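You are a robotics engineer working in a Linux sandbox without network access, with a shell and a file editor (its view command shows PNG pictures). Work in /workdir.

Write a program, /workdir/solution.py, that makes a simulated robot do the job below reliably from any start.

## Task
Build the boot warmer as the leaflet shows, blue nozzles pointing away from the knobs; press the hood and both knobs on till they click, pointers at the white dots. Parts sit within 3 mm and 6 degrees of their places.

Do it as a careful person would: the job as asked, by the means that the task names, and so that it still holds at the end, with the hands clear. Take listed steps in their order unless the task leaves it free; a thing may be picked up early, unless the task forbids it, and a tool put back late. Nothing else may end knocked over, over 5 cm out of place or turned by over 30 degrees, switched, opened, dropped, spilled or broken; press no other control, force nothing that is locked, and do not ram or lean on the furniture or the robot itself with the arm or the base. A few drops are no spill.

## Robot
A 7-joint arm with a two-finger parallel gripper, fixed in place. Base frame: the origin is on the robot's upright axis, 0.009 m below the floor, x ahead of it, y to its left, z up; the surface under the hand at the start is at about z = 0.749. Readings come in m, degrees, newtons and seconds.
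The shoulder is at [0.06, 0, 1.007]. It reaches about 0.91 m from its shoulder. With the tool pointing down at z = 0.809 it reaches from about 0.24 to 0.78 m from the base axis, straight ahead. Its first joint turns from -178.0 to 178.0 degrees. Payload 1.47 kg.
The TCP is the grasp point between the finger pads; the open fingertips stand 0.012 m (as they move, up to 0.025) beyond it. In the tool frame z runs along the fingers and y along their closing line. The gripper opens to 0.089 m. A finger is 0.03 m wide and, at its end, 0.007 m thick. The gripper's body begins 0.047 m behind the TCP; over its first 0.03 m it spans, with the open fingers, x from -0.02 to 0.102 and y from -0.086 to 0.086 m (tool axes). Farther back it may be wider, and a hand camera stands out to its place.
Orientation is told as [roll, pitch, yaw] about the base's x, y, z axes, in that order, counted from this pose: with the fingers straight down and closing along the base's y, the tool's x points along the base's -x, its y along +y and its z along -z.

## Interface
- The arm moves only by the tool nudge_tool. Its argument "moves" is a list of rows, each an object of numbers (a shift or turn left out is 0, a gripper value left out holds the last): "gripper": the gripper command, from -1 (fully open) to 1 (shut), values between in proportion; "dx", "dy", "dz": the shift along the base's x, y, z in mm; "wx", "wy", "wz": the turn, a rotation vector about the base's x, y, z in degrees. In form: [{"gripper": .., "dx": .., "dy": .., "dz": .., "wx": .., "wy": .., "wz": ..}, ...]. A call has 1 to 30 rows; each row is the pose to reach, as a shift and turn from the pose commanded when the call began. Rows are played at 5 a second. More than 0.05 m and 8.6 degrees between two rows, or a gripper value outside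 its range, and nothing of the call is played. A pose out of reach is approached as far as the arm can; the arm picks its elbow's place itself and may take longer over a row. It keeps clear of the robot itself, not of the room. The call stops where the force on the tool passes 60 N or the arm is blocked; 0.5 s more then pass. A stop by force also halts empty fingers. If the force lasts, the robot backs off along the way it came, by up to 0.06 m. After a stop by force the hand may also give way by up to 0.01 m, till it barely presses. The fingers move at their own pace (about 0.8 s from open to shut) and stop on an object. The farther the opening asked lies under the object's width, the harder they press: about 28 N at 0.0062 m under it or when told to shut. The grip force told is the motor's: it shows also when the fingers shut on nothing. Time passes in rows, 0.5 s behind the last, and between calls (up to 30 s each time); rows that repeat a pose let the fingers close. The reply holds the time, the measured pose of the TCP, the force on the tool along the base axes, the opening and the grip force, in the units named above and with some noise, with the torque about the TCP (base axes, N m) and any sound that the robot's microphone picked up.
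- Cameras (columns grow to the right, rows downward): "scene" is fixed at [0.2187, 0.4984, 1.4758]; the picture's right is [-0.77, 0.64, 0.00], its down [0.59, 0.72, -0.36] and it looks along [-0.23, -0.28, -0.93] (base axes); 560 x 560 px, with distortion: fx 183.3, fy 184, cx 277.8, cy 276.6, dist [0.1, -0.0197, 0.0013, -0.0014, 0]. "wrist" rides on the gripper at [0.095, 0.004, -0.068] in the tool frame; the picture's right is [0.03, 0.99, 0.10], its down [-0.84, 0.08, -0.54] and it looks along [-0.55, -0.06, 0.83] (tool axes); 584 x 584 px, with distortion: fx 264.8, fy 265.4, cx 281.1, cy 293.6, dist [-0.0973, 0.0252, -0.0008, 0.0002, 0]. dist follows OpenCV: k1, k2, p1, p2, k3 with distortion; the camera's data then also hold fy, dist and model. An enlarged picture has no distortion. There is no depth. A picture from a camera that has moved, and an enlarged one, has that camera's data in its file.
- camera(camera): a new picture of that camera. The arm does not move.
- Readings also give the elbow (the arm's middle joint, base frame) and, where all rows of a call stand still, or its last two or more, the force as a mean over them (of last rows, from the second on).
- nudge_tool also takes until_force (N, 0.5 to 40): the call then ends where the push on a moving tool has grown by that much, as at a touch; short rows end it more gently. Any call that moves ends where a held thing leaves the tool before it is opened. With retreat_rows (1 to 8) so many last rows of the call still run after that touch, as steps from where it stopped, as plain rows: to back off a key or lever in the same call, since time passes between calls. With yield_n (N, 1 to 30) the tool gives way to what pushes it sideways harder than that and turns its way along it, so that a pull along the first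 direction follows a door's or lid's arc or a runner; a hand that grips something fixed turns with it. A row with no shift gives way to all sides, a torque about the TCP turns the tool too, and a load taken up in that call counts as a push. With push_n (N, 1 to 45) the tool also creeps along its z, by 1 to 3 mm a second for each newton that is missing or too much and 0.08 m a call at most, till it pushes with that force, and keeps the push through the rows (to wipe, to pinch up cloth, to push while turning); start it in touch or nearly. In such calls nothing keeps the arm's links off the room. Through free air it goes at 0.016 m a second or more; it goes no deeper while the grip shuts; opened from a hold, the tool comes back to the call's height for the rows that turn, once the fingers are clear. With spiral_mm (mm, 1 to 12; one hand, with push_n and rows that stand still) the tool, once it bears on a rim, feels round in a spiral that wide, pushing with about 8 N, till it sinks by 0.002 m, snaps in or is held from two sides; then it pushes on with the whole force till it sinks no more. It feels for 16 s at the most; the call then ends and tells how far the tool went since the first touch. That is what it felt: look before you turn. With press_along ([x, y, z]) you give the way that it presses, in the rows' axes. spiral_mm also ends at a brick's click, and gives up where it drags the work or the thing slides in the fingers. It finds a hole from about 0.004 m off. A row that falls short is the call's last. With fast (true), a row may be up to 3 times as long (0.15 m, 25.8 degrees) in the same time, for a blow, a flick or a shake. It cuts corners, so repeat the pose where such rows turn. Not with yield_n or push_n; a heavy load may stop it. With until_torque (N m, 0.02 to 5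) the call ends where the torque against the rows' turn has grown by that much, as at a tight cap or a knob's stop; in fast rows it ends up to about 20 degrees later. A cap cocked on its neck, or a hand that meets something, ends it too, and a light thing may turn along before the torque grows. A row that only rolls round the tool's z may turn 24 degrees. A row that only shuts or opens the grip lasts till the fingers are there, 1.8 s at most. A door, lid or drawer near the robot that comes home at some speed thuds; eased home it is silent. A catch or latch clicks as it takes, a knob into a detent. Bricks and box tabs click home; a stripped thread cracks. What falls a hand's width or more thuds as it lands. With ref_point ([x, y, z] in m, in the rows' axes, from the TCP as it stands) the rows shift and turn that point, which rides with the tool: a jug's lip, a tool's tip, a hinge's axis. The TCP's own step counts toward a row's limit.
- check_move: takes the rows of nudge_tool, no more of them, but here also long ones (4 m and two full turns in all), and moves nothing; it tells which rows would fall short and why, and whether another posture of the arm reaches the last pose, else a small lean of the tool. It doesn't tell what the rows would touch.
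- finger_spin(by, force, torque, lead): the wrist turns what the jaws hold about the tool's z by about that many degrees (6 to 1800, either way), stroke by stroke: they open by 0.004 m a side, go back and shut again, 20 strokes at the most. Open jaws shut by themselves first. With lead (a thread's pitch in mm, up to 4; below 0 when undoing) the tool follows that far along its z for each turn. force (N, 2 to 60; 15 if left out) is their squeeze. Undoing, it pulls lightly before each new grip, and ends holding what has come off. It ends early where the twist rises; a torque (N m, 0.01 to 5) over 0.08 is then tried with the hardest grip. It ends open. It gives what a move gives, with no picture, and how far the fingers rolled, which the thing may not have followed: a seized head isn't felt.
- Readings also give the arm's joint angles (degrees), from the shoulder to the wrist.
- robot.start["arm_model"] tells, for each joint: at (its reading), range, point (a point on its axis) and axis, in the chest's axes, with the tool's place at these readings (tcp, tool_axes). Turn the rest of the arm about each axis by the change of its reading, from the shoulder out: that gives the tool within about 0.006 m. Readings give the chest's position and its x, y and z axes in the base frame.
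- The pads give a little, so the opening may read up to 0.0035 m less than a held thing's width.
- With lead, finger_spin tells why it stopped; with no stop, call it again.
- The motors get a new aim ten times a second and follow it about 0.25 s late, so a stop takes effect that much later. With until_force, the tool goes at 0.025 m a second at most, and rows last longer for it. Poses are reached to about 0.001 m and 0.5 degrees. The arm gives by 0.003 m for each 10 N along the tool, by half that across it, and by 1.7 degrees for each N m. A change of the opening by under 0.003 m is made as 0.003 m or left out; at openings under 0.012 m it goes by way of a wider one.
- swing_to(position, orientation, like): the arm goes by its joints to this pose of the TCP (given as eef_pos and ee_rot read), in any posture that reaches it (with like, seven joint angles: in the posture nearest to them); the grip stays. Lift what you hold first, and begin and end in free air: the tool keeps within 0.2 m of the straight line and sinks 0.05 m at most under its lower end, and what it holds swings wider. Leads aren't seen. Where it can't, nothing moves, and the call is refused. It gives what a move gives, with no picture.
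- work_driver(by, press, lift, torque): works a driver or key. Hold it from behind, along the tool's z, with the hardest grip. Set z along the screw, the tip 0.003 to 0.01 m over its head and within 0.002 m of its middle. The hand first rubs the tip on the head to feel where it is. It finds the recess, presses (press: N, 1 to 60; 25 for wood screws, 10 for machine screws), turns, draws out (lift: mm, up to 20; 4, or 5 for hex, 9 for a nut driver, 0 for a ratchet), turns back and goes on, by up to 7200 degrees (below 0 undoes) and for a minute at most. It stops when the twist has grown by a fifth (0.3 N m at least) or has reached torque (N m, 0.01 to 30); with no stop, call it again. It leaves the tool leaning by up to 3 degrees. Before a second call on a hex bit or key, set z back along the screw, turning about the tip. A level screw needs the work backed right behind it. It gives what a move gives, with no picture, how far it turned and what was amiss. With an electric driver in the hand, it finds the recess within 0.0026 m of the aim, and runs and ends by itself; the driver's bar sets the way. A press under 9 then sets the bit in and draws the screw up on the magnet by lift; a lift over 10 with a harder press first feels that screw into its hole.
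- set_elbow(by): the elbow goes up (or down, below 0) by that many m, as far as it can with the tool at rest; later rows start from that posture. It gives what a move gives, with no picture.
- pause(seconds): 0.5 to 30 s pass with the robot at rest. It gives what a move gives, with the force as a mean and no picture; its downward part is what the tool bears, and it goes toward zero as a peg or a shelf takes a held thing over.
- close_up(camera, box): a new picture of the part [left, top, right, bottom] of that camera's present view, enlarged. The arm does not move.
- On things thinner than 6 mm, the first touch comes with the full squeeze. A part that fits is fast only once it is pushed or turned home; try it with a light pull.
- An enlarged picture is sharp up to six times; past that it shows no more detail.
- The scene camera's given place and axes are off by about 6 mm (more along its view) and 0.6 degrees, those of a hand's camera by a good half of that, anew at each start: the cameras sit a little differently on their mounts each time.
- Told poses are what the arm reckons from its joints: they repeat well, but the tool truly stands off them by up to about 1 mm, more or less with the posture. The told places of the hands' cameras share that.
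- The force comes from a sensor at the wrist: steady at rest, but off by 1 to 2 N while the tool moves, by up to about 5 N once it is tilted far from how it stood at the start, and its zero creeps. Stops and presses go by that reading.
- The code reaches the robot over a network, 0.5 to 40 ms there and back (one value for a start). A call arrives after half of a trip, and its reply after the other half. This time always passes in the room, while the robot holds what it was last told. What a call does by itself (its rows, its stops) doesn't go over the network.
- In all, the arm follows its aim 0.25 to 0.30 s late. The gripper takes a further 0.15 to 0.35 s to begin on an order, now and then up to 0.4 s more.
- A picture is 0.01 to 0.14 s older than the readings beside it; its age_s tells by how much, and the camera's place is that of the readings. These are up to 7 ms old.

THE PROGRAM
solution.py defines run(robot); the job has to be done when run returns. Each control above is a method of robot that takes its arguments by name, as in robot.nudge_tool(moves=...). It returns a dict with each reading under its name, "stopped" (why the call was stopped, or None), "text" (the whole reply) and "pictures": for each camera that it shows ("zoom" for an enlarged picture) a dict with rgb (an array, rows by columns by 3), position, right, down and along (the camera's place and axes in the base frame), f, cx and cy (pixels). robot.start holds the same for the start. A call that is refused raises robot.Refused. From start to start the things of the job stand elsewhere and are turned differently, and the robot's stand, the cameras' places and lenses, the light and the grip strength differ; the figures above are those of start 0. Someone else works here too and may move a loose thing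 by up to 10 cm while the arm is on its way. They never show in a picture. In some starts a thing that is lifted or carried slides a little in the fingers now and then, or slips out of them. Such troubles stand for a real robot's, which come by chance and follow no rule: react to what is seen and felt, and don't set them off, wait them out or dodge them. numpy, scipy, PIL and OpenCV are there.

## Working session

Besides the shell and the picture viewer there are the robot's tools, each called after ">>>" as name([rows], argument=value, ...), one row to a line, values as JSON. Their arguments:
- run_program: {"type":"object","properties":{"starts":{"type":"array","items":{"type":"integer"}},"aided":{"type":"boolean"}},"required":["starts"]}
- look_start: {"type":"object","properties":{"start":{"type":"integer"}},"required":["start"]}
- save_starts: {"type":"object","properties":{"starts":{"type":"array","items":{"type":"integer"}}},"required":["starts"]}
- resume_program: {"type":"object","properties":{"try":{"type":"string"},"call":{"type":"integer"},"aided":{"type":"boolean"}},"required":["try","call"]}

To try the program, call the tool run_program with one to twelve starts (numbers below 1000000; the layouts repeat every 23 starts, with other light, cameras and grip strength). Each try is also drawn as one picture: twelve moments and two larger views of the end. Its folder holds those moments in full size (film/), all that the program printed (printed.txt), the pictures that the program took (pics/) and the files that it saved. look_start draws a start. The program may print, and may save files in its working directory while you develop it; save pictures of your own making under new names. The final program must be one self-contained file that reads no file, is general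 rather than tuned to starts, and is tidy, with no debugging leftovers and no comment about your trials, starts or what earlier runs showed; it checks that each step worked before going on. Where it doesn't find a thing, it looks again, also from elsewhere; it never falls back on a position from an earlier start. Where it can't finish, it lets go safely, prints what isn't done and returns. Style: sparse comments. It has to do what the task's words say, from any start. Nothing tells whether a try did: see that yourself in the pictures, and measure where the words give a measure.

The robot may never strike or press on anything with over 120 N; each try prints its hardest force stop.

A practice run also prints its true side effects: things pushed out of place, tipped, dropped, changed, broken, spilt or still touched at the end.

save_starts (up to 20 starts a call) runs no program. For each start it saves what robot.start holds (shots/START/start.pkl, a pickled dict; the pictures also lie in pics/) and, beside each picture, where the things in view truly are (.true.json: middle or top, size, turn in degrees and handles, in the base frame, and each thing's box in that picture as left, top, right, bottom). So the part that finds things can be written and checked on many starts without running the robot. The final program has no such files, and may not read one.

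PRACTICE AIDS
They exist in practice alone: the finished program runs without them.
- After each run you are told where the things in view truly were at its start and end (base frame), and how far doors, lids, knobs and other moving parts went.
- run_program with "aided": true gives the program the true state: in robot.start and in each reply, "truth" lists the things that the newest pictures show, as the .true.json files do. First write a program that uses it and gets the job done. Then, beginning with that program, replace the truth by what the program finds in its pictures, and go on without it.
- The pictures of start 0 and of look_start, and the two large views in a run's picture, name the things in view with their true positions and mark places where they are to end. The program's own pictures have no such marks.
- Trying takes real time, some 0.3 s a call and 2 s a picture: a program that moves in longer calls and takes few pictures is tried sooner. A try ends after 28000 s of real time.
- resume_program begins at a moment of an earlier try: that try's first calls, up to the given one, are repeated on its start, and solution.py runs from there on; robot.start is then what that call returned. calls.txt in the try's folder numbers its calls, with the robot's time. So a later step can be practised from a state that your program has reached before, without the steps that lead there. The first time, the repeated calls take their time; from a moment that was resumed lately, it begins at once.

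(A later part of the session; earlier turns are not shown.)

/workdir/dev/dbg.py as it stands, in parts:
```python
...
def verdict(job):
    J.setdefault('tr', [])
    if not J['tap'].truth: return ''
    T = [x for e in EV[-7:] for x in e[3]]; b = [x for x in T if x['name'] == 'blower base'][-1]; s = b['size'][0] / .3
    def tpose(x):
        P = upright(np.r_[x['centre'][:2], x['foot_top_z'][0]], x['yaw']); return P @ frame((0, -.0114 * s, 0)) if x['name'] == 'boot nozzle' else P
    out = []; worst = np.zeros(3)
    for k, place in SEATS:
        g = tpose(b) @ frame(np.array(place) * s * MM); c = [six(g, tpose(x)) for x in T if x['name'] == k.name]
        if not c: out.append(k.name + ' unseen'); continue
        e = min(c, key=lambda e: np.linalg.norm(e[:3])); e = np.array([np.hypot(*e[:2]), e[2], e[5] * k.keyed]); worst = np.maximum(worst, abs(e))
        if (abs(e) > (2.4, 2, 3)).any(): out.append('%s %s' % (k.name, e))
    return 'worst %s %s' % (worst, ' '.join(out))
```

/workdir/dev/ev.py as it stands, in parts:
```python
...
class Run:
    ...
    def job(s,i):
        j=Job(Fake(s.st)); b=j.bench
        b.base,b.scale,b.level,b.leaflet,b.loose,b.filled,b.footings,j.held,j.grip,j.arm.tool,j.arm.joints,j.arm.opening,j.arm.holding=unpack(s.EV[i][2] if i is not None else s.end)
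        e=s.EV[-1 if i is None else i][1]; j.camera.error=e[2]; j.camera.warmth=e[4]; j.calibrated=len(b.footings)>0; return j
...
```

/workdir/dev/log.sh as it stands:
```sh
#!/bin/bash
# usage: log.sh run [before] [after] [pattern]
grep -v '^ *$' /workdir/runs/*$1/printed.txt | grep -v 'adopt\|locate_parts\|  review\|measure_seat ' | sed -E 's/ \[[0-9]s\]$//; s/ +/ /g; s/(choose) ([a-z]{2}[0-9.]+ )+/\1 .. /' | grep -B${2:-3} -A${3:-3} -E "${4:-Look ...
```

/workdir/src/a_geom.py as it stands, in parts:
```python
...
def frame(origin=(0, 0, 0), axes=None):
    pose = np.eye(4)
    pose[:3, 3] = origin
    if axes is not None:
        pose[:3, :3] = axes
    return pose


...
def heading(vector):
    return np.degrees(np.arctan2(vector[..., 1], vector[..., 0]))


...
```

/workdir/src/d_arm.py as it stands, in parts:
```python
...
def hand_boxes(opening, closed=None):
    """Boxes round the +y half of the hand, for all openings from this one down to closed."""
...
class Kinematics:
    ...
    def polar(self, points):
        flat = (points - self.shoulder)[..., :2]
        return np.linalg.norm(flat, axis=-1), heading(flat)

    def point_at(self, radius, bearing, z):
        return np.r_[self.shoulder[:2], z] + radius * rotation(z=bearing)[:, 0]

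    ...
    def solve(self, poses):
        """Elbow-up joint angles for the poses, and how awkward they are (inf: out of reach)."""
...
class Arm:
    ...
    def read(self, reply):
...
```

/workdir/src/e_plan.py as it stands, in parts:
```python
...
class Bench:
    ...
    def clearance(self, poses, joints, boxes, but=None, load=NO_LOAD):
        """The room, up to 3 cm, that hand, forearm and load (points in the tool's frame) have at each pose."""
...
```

>>> run_program(starts=[63,64,65,66], aided=true)

```text
start 63: the program ran to its end; ended at 1417 s after 962 calls; force stops 0; side effects: wr pipe2 on the floor; picture: runs/016_start63/film.png
truly, at the start (base frame, m): blower base middle [0.365, 0.468, 0.78], turned -39.0 degrees; air pipe middle [0.177, 0.319, 0.79], turned 50.0 degrees; air pipe middle [0.089, 0.548, 0.79], turned -150.0 degrees; air pipe middle [0.123, 0.417, 0.79], turned 10.0 degrees; air pipe middle [0.55, 0.158, 0.79], turned 3.0 degrees; air pipe middle [0.702, 0.344, 0.79], turned 37.0 degrees; air pipe middle [0.741, 0.284, 0.79], turned -72.0 degrees; glove nozzle middle [0.533, 0.087, 0.784], turned -68.0 degrees; boot nozzle middle [0.019, 0.62, 0.78], turned -16.0 degrees; glove nozzle middle [0.237, 0.636, 0.784], turned 32.0 degrees; boot nozzle middle [0.598, 0.292, 0.78], turned 111.0 degrees; air filter middle [0.351, 0.306, 0.76], turned -138.0 degrees; scent cartridge middle [0.525, 0.344, 0.761], turned 161.0 degrees; filter hood middle [0.31, 0.237, 0.763], turned 75.0 degrees; timer knob middle [0.471, 0.276, 0.751], turned 178.0 degrees; heat knob middle [0.4, 0.136, 0.751], turned -125.0 degrees
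truly, at the end (base frame, m): blower base middle [0.365, 0.468, 0.78], turned -39.0 degrees; air pipe middle [0.307, 0.571, 0.927], turned 36.0 degrees; air pipe middle [0.478, 0.433, 0.848], turned -159.0 degrees; air pipe middle [-0.097, 0.273, 0.021], turned -107.0 degrees; air pipe middle [0.422, 0.479, 0.848], turned 55.0 degrees; air pipe middle [0.364, 0.525, 0.848], turned 162.0 degrees; air pipe middle [0.308, 0.572, 0.848], turned 13.0 degrees; glove nozzle middle [0.422, 0.479, 0.92], turned 124.0 degrees; boot nozzle middle [0.019, 0.62, 0.78], turned -16.0 degrees; glove nozzle middle [0.364, 0.525, 0.92], turned 147.0 degrees; boot nozzle middle [0.597, 0.294, 0.78], turned 106.0 degrees; air filter middle [0.252, 0.504, 0.819], turned -171.0 degrees; scent cartridge middle [0.314, 0.453, 0.82], turned 123.0 degrees; filter hood middle [0.252, 0.503, 0.822], turned 112.0 degrees; timer knob middle [0.376, 0.403, 0.81], turned -41.0 degrees; heat knob middle [0.429, 0.36, 0.811], turned -39.0 degrees
                                                                                                                                                                                                                                                                                                                                                                                                                                                                                                                                                                                                                                                                                                                                                                                                                                                                                                                                                                                                                                                                                                                                                                                                                                                                                                                                                                                                                      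                                                                                                                                                                                                                                                                                                                                                                                                                                                                                                                                                                                                                                                
END filled 12 calls 962 t 1416 cpu 3938 | worst [294.13 214.93 145.  ] heat knob [0.25 2.57 0.  ] air pipe [  0.31 -77.68  -0.  ] boot nozzle [ 294.13 -214.93   23.  ] boot nozzle [ 188.52 -214.93  145.  ] | part slipped out of fingers; D; D; D; D; found no air pipe that can be take; found no air pipe that can be take; found no air pipe that can be take; found no air pipe that can be take; found no air pipe that can be take; found no air pipe that can be take; found no air pipe that can be take; found n

start 64: the program ran to its end; ended at 764 s after 539 calls; force stops 0; side effects: none; picture: runs/016_start64/film.png
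truly, at the start (base frame, m): blower base middle [0.672, 0.027, 0.787], turned -85.0 degrees; air pipe middle [0.423, -0.119, 0.797], turned 14.0 degrees; air pipe middle [0.548, 0.285, 0.797], turned -63.0 degrees; air pipe middle [0.432, -0.279, 0.797], turned 45.0 degrees; air pipe middle [0.453, 0.271, 0.797], turned -158.0 degrees; air pipe middle [0.541, -0.309, 0.797], turned -127.0 degrees; air pipe middle [0.676, 0.299, 0.797], turned 53.0 degrees; glove nozzle middle [0.814, 0.292, 0.791], turned -29.0 degrees; boot nozzle middle [0.678, -0.414, 0.787], turned 139.0 degrees; glove nozzle middle [0.862, 0.17, 0.791], turned 11.0 degrees; boot nozzle middle [0.61, -0.306, 0.787], turned 24.0 degrees; air filter middle [0.514, 0.147, 0.767], turned -170.0 degrees; scent cartridge middle [0.692, -0.204, 0.768], turned 114.0 degrees; filter hood middle [0.432, 0.002, 0.77], turned -57.0 degrees; timer knob middle [0.514, -0.219, 0.758], turned -63.0 degrees; heat knob middle [0.507, -0.118, 0.758], turned 135.0 degrees
truly, at the end (base frame, m): blower base middle [0.672, 0.027, 0.787], turned -85.0 degrees; air pipe middle [0.423, -0.119, 0.797], turned 14.0 degrees; air pipe middle [0.719, -0.006, 0.856], turned -169.0 degrees; air pipe middle [0.432, -0.279, 0.797], turned 45.0 degrees; air pipe middle [0.712, 0.068, 0.856], turned 128.0 degrees; air pipe middle [0.706, 0.141, 0.856], turned -162.0 degrees; air pipe middle [0.726, -0.079, 0.856], turned 155.0 degrees; glove nozzle middle [0.814, 0.292, 0.791], turned -29.0 degrees; boot nozzle middle [0.678, -0.414, 0.787], turned 139.0 degrees; glove nozzle middle [0.862, 0.17, 0.791], turned 11.0 degrees; boot nozzle middle [0.61, -0.306, 0.787], turned 24.0 degrees; air filter middle [0.617, 0.134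, 0.826], turned 105.0 degrees; scent cartridge middle [0.625, 0.053, 0.827], turned 89.0 degrees; filter hood middle [0.618, 0.134, 0.829], turned -7.0 degrees; timer knob middle [0.632, -0.027, 0.818], turned -86.0 degrees; heat knob middle [0.638, -0.095, 0.818], turned -83.0 degrees
                                                                                                                                                                                                                                                                                                                                                                                                                                                                                                                                                                                                                                                                                                                                                                                                                                                                                                                                                                                                                                                                                                                                                                                                                                                                                                                                                                                                                                                                                                                                                                                                                                                                                                                                                                                                                                                                                                                                                                                                                                                                           
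END filled 9 calls 539 t 764 cpu 1186 | worst [467.06 216.99 109.  ] glove nozzle [ 180.92 -137.99    0.  ] glove nozzle [ 226.49 -137.99    0.  ] air pipe [  0.43 -78.99  -0.  ] air pipe [  0.43 -78.99  -0.  ] boot nozzle [ 467.06 -216.99  109.  ] boot nozzle [ 262.22 -216.99  109.  ] | D; D; D; there is no clear way; there is no clear way; there is no clear way; there is no clear way; there is no clear way; there is no clear way; there is no clear way; there is no clear way; there is no clear way

start 65: the program ran to its end; ended at 2030 s after 1516 calls; force stops 0; side effects: none; picture: runs/016_start65/film.png
truly, at the start (base frame, m): blower base middle [0.51, 0.328, 0.774], turned -29.0 degrees; air pipe middle [0.754, 0.027, 0.784], turned 177.0 degrees; air pipe middle [0.581, 0.078, 0.784], turned 104.0 degrees; air pipe middle [0.298, 0.51, 0.784], turned 0.0 degrees; air pipe middle [0.568, 0.486, 0.784], turned -75.0 degrees; air pipe middle [0.262, 0.592, 0.784], turned -57.0 degrees; air pipe middle [0.396, 0.558, 0.784], turned 179.0 degrees; glove nozzle middle [0.394, 0.209, 0.778], turned 45.0 degrees; boot nozzle middle [0.664, -0.015, 0.774], turned -22.0 degrees; glove nozzle middle [0.757, 0.196, 0.778], turned -112.0 degrees; boot nozzle middle [0.218, 0.46, 0.774], turned -93.0 degrees; air filter middle [0.372, 0.142, 0.754], turned 147.0 degrees; scent cartridge middle [0.305, 0.642, 0.755], turned -158.0 degrees; filter hood middle [0.227, 0.351, 0.757], turned -166.0 degrees; timer knob middle [0.507, 0.148, 0.745], turned -39.0 degrees; heat knob middle [0.535, 0.004, 0.745], turned 41.0 degrees
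truly, at the end (base frame, m): blower base middle [0.51, 0.328, 0.774], turned -29.0 degrees; air pipe middle [0.563, 0.348, 0.842], turned -29.0 degrees; air pipe middle [0.436, 0.42, 0.92], turned -132.0 degrees; air pipe middle [0.626, 0.313, 0.92], turned 65.0 degrees; air pipe middle [0.627, 0.313, 0.842], turned -44.0 degrees; air pipe middle [0.436, 0.42, 0.842], turned 50.0 degrees; air pipe middle [0.499, 0.384, 0.842], turned -166.0 degrees; glove nozzle middle [0.563, 0.349, 0.914], turned 46.0 degrees; boot nozzle middle [0.632, 0.323, 0.988], turned -29.0 degrees; glove nozzle middle [0.499, 0.384, 0.914], turned 134.0 degrees; boot nozzle middle [0.442, 0.43, 0.988], turned -29.0 degrees; air filter middle [0.393, 0.343, 0.812], turned 148.0 degrees; scent cartridge middle [0.464, 0.305, 0.814], turned 77.0 degrees; filter hood middle [0.393, 0.344, 0.816], turned -135.0 degrees; timer knob middle [0.532, 0.266, 0.804], turned -30.0 degrees; heat knob middle [0.591, 0.232, 0.804], turned -30.0 degrees
                                                                                                                                                                                                                                                                                                                                                                                                                                                                                                                                                                                                                                                                                                                                                                                                                                                                                                                                                                                                                                                                                                                                                                                                                                                                                                                                                                                                                     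                                                                                                                                                                                                                                                                                                                                                                                                                                                                                                                                                                                                                                                                                                                                                                                                                                                                                                                                                                                                              
END filled 15 calls 1516 t 2030 cpu 409 | worst [1.41 1.57 1.  ]  | D; D; D; D; glove nozzle had to be pushed into; D; D; boot nozzle is not where it was; D; D

start 66: the program ran to its end; ended at 1434 s after 872 calls; force stops 0; side effects: none; picture: runs/016_start66/film.png
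truly, at the start (base frame, m): blower base middle [0.494, 0.01, 0.782], turned -84.0 degrees; air pipe middle [0.321, 0.067, 0.791], turned 85.0 degrees; air pipe middle [0.435, 0.344, 0.791], turned 153.0 degrees; air pipe middle [0.66, 0.34, 0.791], turned 1.0 degrees; air pipe middle [0.585, -0.223, 0.791], turned -148.0 degrees; air pipe middle [0.641, -0.055, 0.791], turned 6.0 degrees; air pipe middle [0.711, -0.326, 0.791], turned 60.0 degrees; glove nozzle middle [0.505, 0.315, 0.785], turned -33.0 degrees; boot nozzle middle [0.575, 0.35, 0.782], turned 139.0 degrees; glove nozzle middle [0.474, 0.459, 0.785], turned 120.0 degrees; boot nozzle middle [0.374, -0.277, 0.782], turned 78.0 degrees; air filter middle [0.344, -0.115, 0.763], turned 142.0 degrees; scent cartridge middle [0.288, 0.215, 0.764], turned -144.0 degrees; filter hood middle [0.722, 0.202, 0.766], turned -50.0 degrees; timer knob middle [0.275, -0.102, 0.754], turned -151.0 degrees; heat knob middle [0.316, -0.224, 0.754], turned -29.0 degrees
truly, at the end (base frame, m): blower base middle [0.494, 0.01, 0.782], turned -84.0 degrees; air pipe middle [0.321, 0.067, 0.791], turned 85.0 degrees; air pipe middle [0.435, 0.344, 0.791], turned 153.0 degrees; air pipe middle [0.66, 0.34, 0.791], turned 1.0 degrees; air pipe middle [0.584, -0.224, 0.791], turned -148.0 degrees; air pipe middle [0.612, -0.158, 0.764], turned 177.0 degrees; air pipe middle [0.711, -0.326, 0.791], turned 60.0 degrees; glove nozzle middle [0.505, 0.315, 0.785], turned -33.0 degrees; boot nozzle middle [0.575, 0.35, 0.782], turned 139.0 degrees; glove nozzle middle [0.474, 0.459, 0.785], turned 120.0 degrees; boot nozzle middle [0.374, -0.277, 0.782], turned 78.0 degrees; scent cartridge middle [0.45, 0.033, 0.82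], turned -93.0 degrees; filter hood middle [0.442, 0.11, 0.822], turned -133.0 degrees; timer knob middle [0.588, -0.258, 0.76], turned -6.0 degrees; heat knob middle [0.465, -0.106, 0.811], turned -84.0 degrees
                                                                                                                                                                                                                                                                                                                                                                                                                                                                                                                                                                                                                                                                                                                                                                                                                                                                                                                                                                                                                                                                                                                                                                                                                                                                                                                                                                                                                                                                                                                                                                                                                                                                                                                                                                                                                                                                                              
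END filled 4 calls 872 t 1434 cpu 643 | worst [337.06 205.31 162.  ] timer knob [252.47 -61.81  78.  ] air pipe [210.09 -55.81   0.  ] air pipe [211.75 -55.81   0.  ] air pipe [155.71 -61.81  -0.  ] air pipe [ 94.58 -61.81  -0.  ] glove nozzle [ 267.3  -130.56    0.  ] glove nozzle [ 337.06 -130.56    0.  ] air pipe [ 210.09 -130.56    0.  ] air pipe [  94.58 -136.56   -0.  ] boot nozzle [ 246.97 -205.31 -137.  ] boot nozzle [ 249.08 -205.31  162.  ] | filter hood is not where it was; found no timer knob that can be ta; D; found no timer knob that can be ta; found no timer knob that can be ta; D; D; D; D; part slipped out of fingers; found no timer knob that can be ta
```

```bash
cd /workdir; sed -i "s/(worst, ' '.join(out))/(worst, ' '.join(out)[:90])/" dev/dbg.py; dev/log.sh 016_start63 0 7 'FORCED|slipped|insert #.*click False q.*XX|== heat' | grep -v 'choose\|False False' | head -48; grep -E '\[[0-9]{3,}s\]' runs/016_start63/printed.txt | head -3
```

```text
Looking again: the part slipped out of the fingers.
 next_part #109 == air filter r0.42 b46 tilt -0 t131
 inspect #115 [ 0.32 -0.61 0.16 0. 0. -0.01] m0.89
 measure_grip #125 [ 0.78 0.63 0.22 -0.02 0.08 0. ] m0.86
 insert #131 True foot [-0.39 0.62 -0.04] click False q[ 50. 23. 21. 110. -10. 49. 55.]
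 measure_seated #134 air filter [0.25 0.14 0. ] tilt 1.1 m0.91
 next_part #134 == filter hood r0.34 b43 tilt -10 t172
--
FORCED scent cartridge [-29. -44. 79.]
Looking again: D.
 confirm #253 scent cartridge True at [314.53 452.02 833.15] tilt 1 m0.88
 measure_seated #269 scent cartridge [ 0.82 14.13 0. ] tilt 0.7 m0.89
--
 next_part #320 == heat knob r0.37 b22 tilt -0 t409
 inspect #326 [ 0.22 0.24 -0.02 0.02 0.03 -0.29] m0.94
 measure_grip #336 [ 0.48 0.73 -0.06 -0.04 -0.19 0.19] m0.90
FORCED heat knob [118. -43. 91.]
Looking again: D.
 confirm #387 heat knob True at [429.66 359.45 812.34] tilt 1 m0.91
 measure_seated #403 heat knob [0.91 3.14 2.93] tilt 0.4 m0.90
--
FORCED glove nozzle [231. -40. 163.]
Looking again: D.
 confirm #603 glove nozzle True at [559.88 232.57 759.69] tilt 98 m0.82
 next_part #603 == glove nozzle r0.55 b25 tilt 40 t802
--
FORCED air pipe [-155. -191. 120.]
Looking again: D.
 #639 t860 {} p[124.6 417.8 928.4] F[ 0.39 0.14 -0.28] o51.2 heard: thud, thud
--
END filled 12 calls 962 t 1416 cpu 3938 | worst [294.13 214.93 145. ] heat knob [0.25 2.57 0. ] air pipe [ 0.31 -77.68 -0. ] boot nozzle [ 294.13 -214.93 23. ] boot nozzl
  locate_parts #674 loose 3 filled 11 [480s]
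  locate_parts #747 loose 2 filled 12 [456s]
  locate_parts #782 loose 2 filled 12 [515s]
```

```bash
cd /workdir && dev/log.sh 016_start64 2 1 'no clear' | head -6; echo; dev/log.sh 016_start66 1 30 'FORCED|Looking' | grep -v 'False False\|measure_grip' | sed -n '12,75p' | cut -c1-120
```

```text
 measure_seated #539 air pipe [1.31 1.39 0. ] tilt 0.1 m0.85
 next_part #539 == glove nozzle r0.82 b12 tilt -40 t764
Looking again: there is no clear way.
Traceback (most recent call last):
--
AttributeError: 'int' object has no attribute 'max'

 inspect #142 [ 0.22 -0.37 0.17 -0.02 -0.03 -0. ] m0.91
 insert #158 True foot [-0.28 0.27 1.51] click False q[ 20. -2. -4. 143. -0. 39. -20.]
 measure_seated #161 filter hood [0.24 1.74 0. ] tilt 0.1 m0.91
 #170 t316 {} p[441.7 109. 867. ] F[-1.6 -0.4 6.6] o0.0 heard: snap
 press #171 F 7 sank 1.0 of 3.9
 press_home #172 True click True
 measure_seated #173 filter hood [0.88 0.41 0. ] tilt 0.2 m0.89
 next_part #173 == scent cartridge r0.31 b43 tilt 10 t319
 inspect #179 [ 0.09 -0.6 0.17 -0.08 0.02 0. ] m0.91
 press #208 F 13 sank 3.3 of 14.3
 insert #208 True foot [0.73 0.74 9.01] click False q[ 34. -7. -25. 144. -18. 41. -89.]
 measure_seated #211 scent cartridge [ 0.31 10.49 0. ] tilt 0.7 m0.89
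 press #232 F 22 sank 9.7 of 12.6
 press_home #233 True click False
 measure_seated #234 scent cartridge [0.08 0.69 0. ] tilt 0.7 m0.79
Looking again: found no timer knob that can be taken.
 choose .. miss ['air pipe'] next air pi0.56 heat k0.36
 choose .. miss ['air pipe'] next heat k0.36
 confirm #274 air pipe True at [320.14 66.45 792.08] tilt 0 m0.75
 next_part #274 == heat knob r0.34 b-41 tilt -0 t450
 inspect #280 [-1.01 0.3 0.14 -0.01 -0. -2.21] m0.89
FORCED heat knob [113. -43. 71.]
Looking again: D.
 choose .. miss ['timer knob', 'heat knob'] next 
 choose miss ['timer knob', 'timer knob'] next 
 choose .. miss [] next timer 0.55 timer 0.52 timer 0.51 timer 0.49 timer 0.42
 confirm #345 timer knob True at [525.18 117.62 806.93] tilt 180 m0.66
 choose miss ['heat knob', 'heat knob'] next 
 choose .. miss ['heat knob'] next 
 confirm #360 heat knob True at [ 464.41 -106.64 813.28] tilt 1 m0.86
 measure_seated #376 heat knob [1.06 3.61 7.49] tilt 0.2 m0.88
 #387 t606 {} p[ 465.4 -106.6 844.1] F[-2. 1.3 11.7] o0.0 heard: snap
 press #388 F 12 sank 1.1 of 5.2
 press_home #389 True click True
 measure_seated #390 heat knob [0.55 1.19 8.23] tilt 0.5 m0.88
 inspect #396 [ 0.31 -0.58 0.13 -0.04 0.02 -0.9 ] m0.91
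 turn_on_seat #403 None
 measure_seated #404 heat knob [ 0.6 2.42 -0.2 ] tilt 0.2 m0.91
Looking again: found no timer knob that can be taken.
 choose .. miss ['timer knob'] next 
 choose miss ['timer knob', 'timer knob'] next 
 choose .. miss [] next timer 0.53 timer 0.53 timer 0.52 timer 0.51 timer 0.47 timer 0.45
 confirm #459 timer knob True at [525.02 118.03 808.2 ] tilt 176 m0.71
Looking again: found no timer knob that can be taken.
 choose .. miss [] next 
 next_part #495 == timer knob r0.24 b-25 tilt 10 t776
 inspect #500 [ 0.33 0.26 0.19 -0.02 -0.01 0.53] m0.94
FORCED timer knob [ 48. -42. 95.]
Looking again: D.
 choose .. miss ['timer knob'] next 
 choose miss ['timer knob', 'timer knob'] next 
 choose .. miss [] next timer 0.59 timer 0.58 timer 0.55 timer 0.52 timer 0.45 timer 0.44
 confirm #562 timer knob True at [504.55 -16.08 810.6 ] tilt 178 m0.81
 next_part #562 == timer knob r0.44 b-2 tilt 120 t881
 inspect #567 [ 0.65 -0.34 -0.02 0.07 0. 1.73] m0.88
FORCED timer knob [ 28. 7. 122.]
Looking again: D.
 choose .. miss ['timer knob'] next 
 choose miss ['timer knob', 'timer knob'] next 
 choose .. miss [] next timer 0.57 timer 0.57 timer 0.55 timer 0.52 timer 0.50 timer 0.47
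 confirm #626 timer knob True at [506.42 -20.2 811.14] tilt 179 m0.80
 next_part #626 == timer knob r0.45 b-3 tilt 120 t979
 inspect #631 [ 0.45 -0.68 0.01 0.02 -0. -0.19] m0.89
 #638 t1005 {} p[ 514.7 -255.9 893.8] F[ 0.3 0.6 -0.5] o40.0 heard: thud
```

```bash
cd /workdir && cat > /tmp/a.py <<'E'
exec(open('/workdir/dev/ev.py').read())
R=Run('016_start64'); j=R.job(None); b=j.bench; a=j.arm; boxes=hand_boxes(a.opening)
print(a.tool[:3], a.joints, j.kin.polar(a.tool[:3,3]))
r,be=j.kin.polar(a.tool[:3,3])
for dz in (0,.06):
    o=np.array([frame(j.kin.point_at(r+s,be,a.tool[2,3]+dz),a.tool[:3,:3]) for s in (0,-.02,.03,-.05,.07,-.09,-.14,-.2)])
    q,st=j.kin.solve(o); print(dz,st,b.clearance(o,q,boxes)*1e3, q[0])
print(b.leaflet[:3,3], b.level, heading(b.leaflet[:3,0]))
print([ (e[1][5],e[2][3][:3,3].round(2).tolist()) for e in R.EV[10::25] if e[2][3] is not None], [x for e in R.EV for x in e[3] if x['name']=='leaflet'][:1])
for name,lo,hi in (('016_start63',412,432),('016_start66',396,404)):
    R=Run(name)
    for n,nm,o,r in R.LOG:
        if lo<=n<=hi: print(n,o,np.array(r['eef_pos'])*1e3,r['force'],r['opening'],r.get('heard'))
E
python3 /tmp/a.py; grep -v '^ *$' runs/016_start66/printed.txt | grep -v 'measure_\|inspect\|insert' | head -22 | cut -c1-200
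```

```text
[[ 0.44 -0.9  -0.    0.72]
 [-0.9  -0.44  0.    0.06]
 [-0.01  0.   -1.    1.02]] [ 6.3 48.4 -2.7 37.4  2.3 94.4 68.7] (np.float64(0.66495094238297), np.float64(5.399877824335374))
0 [ inf 0.21  inf 0.    inf 0.   0.   0.  ] [30. 30. 30. 30. 30. 30. 30. 30.] [ 5.28 48.41  0.   37.32  0.25 94.45 69.42]
0.06 [ inf  inf  inf 0.24  inf 0.   0.   0.  ] [30. 30. 30. 30. 30. 30. 30. 30.] [  5.62 127.01  -1.35  30.     1.26 202.87  68.82]
[ 0.84 -0.08  0.75] 0.7481529663922494 -96.64704186460598
[(58, [0.84, -0.08, 0.75]), (289, [0.84, -0.08, 0.75]), (423, [0.84, -0.08, 0.75])] []
412 {} [429.7 361.1 905.6] [0.0, 0.1, 0.0] 0.0 None
414 {} [429.7 361.  905.3] [0.0, 0.1, -0.2] 0.0419 None
415 {} [429.7 361.  905.3] [0.0, 0.1, -0.1] 0.0419 None
416 {} [429.3 359.9 894.5] [0.2, -0.1, -0.3] 0.0419 None
417 {} [429.6 361.1 893.3] [0.1, 0.5, -0.3] 0.0419 None
418 {} [429.7 361.1 893.4] [0.3, 0.1, -0.4] 0.0419 None
420 {} [429.9 359.5 894.5] [-0.2, 0.3, -0.3] 0.0419 None
421 {'until_force': 8} [430.  359.6 834.4] [0.1, 0.5, -0.5] 0.0419 None
422 {} [429.7 360.  834.7] [-0.7, 1.3, 0.2] 0.0307 None
424 {} [429.7 360.  834.7] [-0.6, 0.8, 0.3] 0.0307 None
425 {} [429.9 359.7 834.7] [0.1, 0.1, -0.3] 0.0419 None
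426 {} [429.9 359.8 894.7] [-0.1, 0.1, 0.0] 0.0419 None
428 {} [429.8 359.7 894.3] [-0.1, 0.1, -0.1] 0.0509 None
429 {} [429.8 359.7 894.3] [-0.1, 0.1, -0.3] 0.0509 None
430 {} [736.6 262.1 887.5] [0.1, 0.0, -0.4] 0.0509 None
431 {} [735.7 262.5 864.9] [0.4, -0.3, -0.4] 0.0509 None
432 {} [735.7 262.5 865.8] [0.2, -0.1, 0.1] 0.0509 None
397 {} [ 463.2 -105.5  892.2] [0.2, 0.6, -0.5] 0.04 None
398 {'until_force': 8} [ 463.6 -106.4  832.5] [0.3, 0.6, -0.6] 0.04 None
399 {} [ 464.1 -106.   832.7] [1.7, 2.1, 0.0] 0.0295 None
401 {} [ 464.1 -106.   832.7] [0.3, 3.2, 0.5] 0.0295 None
402 {} [ 464.4 -107.1  832.7] [0.2, 0.6, -0.5] 0.0403 None
403 {} [ 464.4 -106.9  892.1] [0.5, 0.3, -0.4] 0.0403 None
  adopt_base #26 True base [495.49  10.33 742.39] yaw -83.8 s 1.0007 err [ 0.84  2.3  -0.23  0.11 -0.13  0.54] n5 [0s]
  adopt_base #51 True base [493.94  10.03 744.96] yaw -83.9 s 0.9966 err [ 0.98  2.39 -0.96 -0.07 -0.14  0.55] n10 [0s]
  adopt_base #51 True base [493.97  10.01 745.2 ] yaw -83.9 s 0.9959 err [ 1.05  2.56 -1.13 -0.05 -0.15  0.51] n10 [0s]
  choose fi0.86 ho0.90 sc0.77 pi0.83 pi0.85 pi0.82 pi0.80 pi0.80 pi0.70 gl0.81 gl0.79 bo0.78 bo0.79 miss ['timer knob', 'heat knob'] next 
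  choose  miss ['timer knob', 'timer knob'] next 
  confirm #51 timer knob False False [0s]
  choose ti0.63 ti0.58 miss [] next timer 0.56 timer 0.55 timer 0.55 timer 0.46 timer 0.46 timer 0.33
  confirm #66 timer knob True at [450.59  33.62 807.67] tilt 178 m0.65 [0s]
  choose  miss ['heat knob', 'heat knob'] next 
  confirm #66 heat knob False False [0s]
  choose  miss ['heat knob', 'heat knob'] next heat k0.34
  confirm #66 heat knob False False [0s]
  choose  miss ['heat knob', 'heat knob'] next 
  confirm #66 heat knob False False [0s]
  choose  miss ['heat knob', 'heat knob'] next 
  confirm #66 heat knob False False [0s]
  locate_parts #66 loose 14 filled 0 [121s]
  next_part #66 == air filter r0.31 b-22 tilt 10 t105 [2s]
  next_part #91 == filter hood r0.69 b17 tilt -0 t164 [1s]
Looking again: the filter hood is not where it was.
  adopt_base #122 True base [494.19  10.34 745.2 ] yaw -83.6 s 0.9959 err [ 1.05  2.56 -1.13 -0.05 -0.15  0.51] n5 [0s]
  review #122 ai0.78/0 [0s]
```

```bash
cd /workdir && wc -l src/*.py && cat dev/build.sh && cat src/a_geom.py src/b_kit.py
```

```text
   88 src/a_geom.py
  204 src/b_kit.py
  438 src/c_vision.py
  258 src/d_arm.py
  312 src/e_plan.py
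  547 src/f_job.py
 1847 total
#!/bin/bash
# usage: build.sh [extra dev files]
cd /workdir; cat src/[a-z]_*.py "$@" > solution.py; python3 -c "import solution"
"""Assembles the boot warmer.

The kit's parts are found by fitting their outlines to the pictures. Each one is picked with a
grip planned for reach and clearance, measured in the hand, seated by feel and checked by eye.
"""
import contextlib
import itertools

import cv2
import numpy as np
from scipy.spatial import Delaunay, KDTree
from scipy.spatial.distance import cdist
from scipy.spatial.transform import Rotation

MM = 1e-3
UP = np.array([0.0, 0.0, 1.0])
DOWN_AXES = np.diag([-1.0, 1.0, -1.0])


# ---------------------------------------------------------------- geometry

def frame(origin=(0, 0, 0), axes=None):
    pose = np.eye(4)
    pose[:3, 3] = origin
    if axes is not None:
        pose[:3, :3] = axes
    return pose


def rotation(x=0.0, y=0.0, z=0.0):
    return cv2.Rodrigues(np.radians([x, y, z], dtype=float))[0]


def turn_between(start, end):
    return Rotation.from_matrix(end[:3, :3] @ start[:3, :3].T).as_rotvec(degrees=True)


def upright(origin, yaw=0.0):
    return frame(origin, rotation(z=yaw))


def offset(six):
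    """Pose from a shift in mm and a turn in degrees."""
    return frame(np.asarray(six[:3]) * MM, rotation(*six[3:6]))


def shifted(pose, by):
    return frame(pose[:3, 3] + by, pose[:3, :3])


def apply(pose, points):
    return np.asarray(points) @ pose[:3, :3].T + pose[:3, 3]


def unit(vectors):
    return vectors / (np.linalg.norm(vectors, axis=-1, keepdims=True) + 1e-12)


def wrap(angle):
    return (angle + 180.0) % 360.0 - 180.0


def heading(vector):
    return np.degrees(np.arctan2(vector[..., 1], vector[..., 0]))


def angle_between(a, b):
    return np.degrees(np.arccos(np.clip(unit(a) @ unit(b), -1, 1)))


def distance(a, b):
    return np.linalg.norm(a[:3, 3] - b[:3, 3])


def spaced(start, end, step):
    length = np.linalg.norm(np.subtract(end, start))
    return np.linspace(start, end, int(np.ceil(length / step)) + 1)


def grid(*axes):
    return np.stack(np.meshgrid(*axes, indexing='ij'), -1).reshape(-1, len(axes)).astype(float)


def spokes(count):
    angles = np.arange(count) * 2 * np.pi / count
    return np.c_[np.cos(angles), np.sin(angles), np.zeros(count)]


# ---------------------------------------------------------------- the kit (mm, before scaling)

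def lathe(*profile):
    """Slices (centre, axis, radius, slope) of a body with this (radius, height) profile."""
    slices = []
    for (r0, z0), (r1, z1) in zip(profile, profile[1:]):
        if z1 > z0:
            slope = (r1 - r0) / (z1 - z0)
            slices += [(0, 0, z, 0, 0, 1, r, slope) for r, z in spaced((r0, z0), (r1, z1), 2.0)]
    return slices


def elbow(radius, foot, knee, bend, angle, mouth):
    """Slices of a tube that rises, bends towards +y and runs on straight."""
    slices = lathe((radius, foot), (radius, knee))
    for a in np.radians(np.linspace(0, angle, 20)[1:]):
        centre = np.array([0, bend * (1 - np.cos(a)), knee + bend * np.sin(a)])
        axis = np.array([0, np.sin(a), np.cos(a)])
        slices.append((*centre, *axis, radius, 0))
    return slices + [(*(centre + axis * t), *axis, radius, 0) for t in np.linspace(0, mouth, 9)[1:]]


def circle(radius, z, x=0.0, y=0.0, axis=UP):
    across = spokes(int(np.clip(radius * 3, 16, 60))) @ np.array([(1, 0, 0), np.cross(axis, (1, 0, 0)), axis])
    return np.c_[across * radius + (x, y, z), np.cross(axis, across)]


def line(start, end, step):
    points = spaced(start, end, step)
    return np.c_[points, np.tile(unit(points[-1] - points[0]), (len(points), 1))]


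class Shape:
    """A body of round slices and boxes, with the edges that show on it."""

    def __init__(self, slices, edges, boxes=()):
        self.slices = slices = np.array(slices, float).reshape(-1, 8)
        self.centres, self.axes = slices[:, :3], slices[:, 3:6]
        self.radii, self.slopes = slices[:, 6], slices[:, 7]
        self.sides = np.cross(self.axes, (1, 0, 0))
        self.edges = np.vstack(edges)
        self.boxes = np.array(boxes, float).reshape(-1, 2, 3)

    def hides(self, points, eye, margin=-0.12):
        rays = eye - points
        level = (self.centres * self.axes).sum(1) - points @ self.axes.T
        t = level / (rays @ self.axes.T + 1e-9)
        miss = np.linalg.norm(points[:, None] + t[..., None] * rays[:, None] - self.centres, axis=2)
        hidden = ((t > 1e-3) & (t < 1) & (miss < self.radii + margin)).any(1)
        return hidden | boxes_hide(self.boxes, points, eye, margin)

    def outline(self, eye):
        """Points and tangents of the edges that can be seen from eye."""
        to_eye = eye - self.centres
        a, b = to_eye[:, 0], (to_eye * self.sides).sum(1)
        cosine = (self.radii + self.slopes * (to_eye * self.axes).sum(1)) / (np.hypot(a, b) + 1e-9)
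        found = [self.edges]
        for sign in (1, -1):
            phi = np.arctan2(b, a) + sign * np.arccos(np.clip(cosine, -1, 1))
            out = np.cos(phi)[:, None] * (1, 0, 0) + np.sin(phi)[:, None] * self.sides
            contour = np.c_[self.centres + out * self.radii[:, None], self.axes + out * self.slopes[:, None]]
            found.append(contour[abs(cosine) < 0.95])
        found = np.vstack(found)
        found = found[~self.hides(found[:, :3], eye)]
        return found[:, :3], found[:, 3:]


def boxes_hide(boxes, points, eye, margin):
    rays = (eye - points)[:, None] + 1e-12
    a = (boxes[:, 0] - margin - points[:, None]) / rays
    b = (boxes[:, 1] + margin - points[:, None]) / rays
    enter, leave = np.minimum(a, b).max(2), np.maximum(a, b).min(2)
    return ((enter < leave) & (leave > 1e-3) & (enter < 1)).any(1)


class Band:
    """A stretch of plain cylinder by which a part can be gripped."""

    def __init__(self, start, length, radius, bend=0.0, cost=0.0):
        self.start, self.length, self.radius, self.bend, self.cost = np.array(start), length, radius, bend, cost

    def pose(self, size):
        return frame(self.start * size, rotation(x=-self.bend))


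class Kind:
    """A sort of part: its shape, where it can be gripped and how it sits."""

    def __init__(self, name, colour, profile, edges, band, sunk, entry, extra=(), keyed=False, clicks=False):
        self.name = name
        self.colour = colour
        self.shape = Shape(lathe(*profile) + list(extra), edges)
        self.radius = max(r for r, _ in profile)
        self.bands = [Band((0, 0, band[0]), band[1] - band[0], self.radius)]
        self.sunk = sunk      # how deep it stands in its socket; below 0, how far it may slide home by itself
        self.entry = entry    # height of its foot where it meets its seat
        self.keyed = keyed    # its +y has to point along the base's +y
        self.clicks = clicks
        shape = self.shape
        rings = np.r_[0:len(shape.radii):2, -1]
        self.skin = np.vstack(
            [circle(shape.radii[i], shape.centres[i, 2], 0, shape.centres[i, 1], shape.axes[i])[::2, :3] for i in rings]
            + [shape.centres[[0, -1]]])
        self.height = self.skin[:, 2].max()
        self.middle = np.array([0, 0, self.height / 2])
        inner = np.linspace(0, len(shape.radii) - 1, 11).astype(int)[1:-1]
        self.core = shape.centres[inner] + 0.5 * shape.radii[inner, None] * spokes(9)[np.arange(9) * 4 % 9]


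def make_knob(name, colour):
    profile = [(14.75, 0), (14.75, 16.4), (13.25, 17.9)]
    pointer = [line((x, 2.5, 18), (x, 12.5, 18), 1.0) for x in (-1.4, 1.4)]
    return Kind(name, colour, profile, [circle(*p) for p in profile] + pointer, (0, 16.4), 0, 12, keyed=True, clicks=True)


def make_boot():
    tube = elbow(17.35, 26, 26, 26, 70, 20)
    _, y, z, *axis = tube[-1][:6]
    edges = [circle(19, 0), circle(19, 26)] + [circle(r, z, 0, y, np.array(axis)) for r in (14.6, 17.35)]
    boot = Kind('boot nozzle', 'blue', [(19, 0), (19, 26)], edges, (0, 26), -10, 18, extra=tube, keyed=True)
    boot.bands.append(Band(tube[-9][:3], 20, 17.35, bend=70, cost=2.5))
    return boot


def circles(*pairs):
    return [circle(*pair) for pair in pairs]


FILTER = Kind('air filter', 'grey or yellow', [(19, 0), (19.9, 1), (19.9, 35), (19, 36)],
              circles((19.9, 1), (19.9, 32), (19.9, 35)), (1, 35), 13, 13)
HOOD = Kind('filter hood', 'grey', [(27.9, 0), (27.9, 40), (25.95, 42)],
            circles((24.5, 0), (27.9, 0), (27.9, 40), (25.95, 42)), (0, 40), 0, 36, clicks=True)
CARTRIDGE = Kind('scent cartridge', 'green', [(11.92, 0), (11.92, 36), (9.95, 38)],
                 circles((11.92, 0), (11.92, 36), (9.95, 38)), (0, 36), 15, 15)
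TIMER = make_knob('timer knob', 'grey')
HEAT = make_knob('heat knob', 'red')
KNOBS = (TIMER, HEAT)
PIPE = Kind('air pipe', 'grey', [(19, 0), (19, 75), (14.6, 75), (14.6, 91.5), (13.1, 93)],
            circles((15, 0), (19, 0), (19, 75), (14.6, 91.5), (11.38, 93)), (0, 75), 0, 18)
GLOVE = Kind('glove nozzle', 'orange', [(18.92, 0), (18.92, 24), (12.15, 73), (7.95, 81)],
             circles((18.92, 0), (18.92, 24), (7.95, 81)), (0, 24), 0, 18)
BOOT = make_boot()

DECK = 56.0
PIPE_STEP = 75.0
SPIGOTS = (-105, -35, 35, 105)

# The leaflet's steps; each is a list of (kind, seat on the base).
STEPS = [
    [(FILTER, (-105, -42, DECK))],
    [(HOOD, (-105, -42, DECK))],
    [(CARTRIDGE, (-28, -42, DECK))],
    [(TIMER, (48, -42, DECK)), (HEAT, (113, -42, DECK))],
    [(PIPE, (x, 42, DECK)) for x in SPIGOTS],
    [(GLOVE, (x, 42, DECK + PIPE_STEP)) for x in SPIGOTS[1:3]],
    [(PIPE, (x, 42, DECK + PIPE_STEP)) for x in SPIGOTS[::3]],
    [(BOOT, (x, 42, DECK + 2 * PIPE_STEP)) for x in SPIGOTS[::3]],
]
SEATS = [seat for step in STEPS for seat in step]

# Round things on the deck: x, y, outer radius, top.
BOSSES = [(x, 42, 14.6, 74) for x in SPIGOTS] + [(-105, -42, 24, 68), (-28, -42, 16, 70), (48, -42, 3, 68), (113, -42, 3, 68)]


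def assembly(seats=(), casing=False):
    """The shape of the base with these seats filled; the casing's rounded edges only serve to find it."""
    edges = [circle(11.35, 74, x, 42) for x in SPIGOTS]
    edges += [circle(14.85, 56, -105, -42), circle(20.55, 65.8, -105, -42), circle(12.5, 69.3, -28, -42)]
    for x in (48, 113):
        edges += [circle(11.9, 56.3, x, -42), circle(3.03, 56.45, x, -20), circle(3.03, 66.6, x, -42)]
    if casing:
        corners = np.array([(-1, -1), (1, -1), (1, 1), (-1, 1)]) * (147.8, 82.8)
        edges += [line((*a, z), (*b, z), 5.0)[2:-2] for a, b in zip(corners, np.roll(corners, 1, 0)) for z in (1.5, 53.4)]
    edges += [kind.shape.edges + np.r_[place, np.zeros(3)] for kind, place in seats]
    slices = [(x, y, z, 0, 0, 1, r, 1e3) for x, y, r, top in BOSSES[6:] for z in range(57, top - 2)]
    slices += [kind.shape.slices + np.r_[place, np.zeros(5)] for kind, place in seats]
    return Shape(np.vstack(slices), edges, [[(-147.8, -82.8, 1.5), (147.8, 82.8, 53.4)]])


BASE = assembly(casing=True)
RED_DISC = np.array([113, -42, DECK])
BASE_SKIN = np.vstack(
    [grid(np.linspace(-150, 150, 39), np.linspace(-85, 85, 23), [DECK]),
     grid(np.linspace(-150, 150, 39), [-85, 85], [8, 24, 40]), grid([-150, 150], np.linspace(-85, 85, 23), [8, 24, 40])]
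    + [spokes(16) * r + (x, y, z) for x, y, r, top in BOSSES for z in (top - 6, top)])


def on_leaflet(across, up):
    """A point of the leaning sheet, from fractions of its width and height."""
    return np.stack([(across - 0.5) * 408, up * 144, 3 + up * 249], -1)


def make_leaflet():
    rules = [(0, 0, 1, 0), (0, 1, 1, 1), (0, 0, 0, 1), (1, 0, 1, 1), (0.26, 0.03, 0.26, 0.9), (0.5, 0.32, 0.5, 0.9),
             (0.74, 0.32, 0.74, 0.9), (0.02, 0.32, 0.98, 0.32), (0.02, 0.61, 0.98, 0.61)]
    panel = [(0.657, 0.04, 0.943, 0.04), (0.657, 0.267, 0.943, 0.267), (0.657, 0.04, 0.657, 0.267), (0.943, 0.04, 0.943, 0.267)]
    return Shape([], [line(on_leaflet(*r[:2]), on_leaflet(*r[2:]), step) for group, step in ((rules, 16), (panel, 6)) for r in group])


LEAFLET = make_leaflet()
LEAFLET_FACE = on_leaflet(*grid(np.linspace(0, 1, 30), np.linspace(0, 1, 22)).T)
LEAFLET_SKIN = np.vstack([LEAFLET_FACE * 1.04 - (0, 10, 0), LEAFLET_FACE[::3] * (1.04, -0.6, 1.04) + (0, 236, 0)])
```

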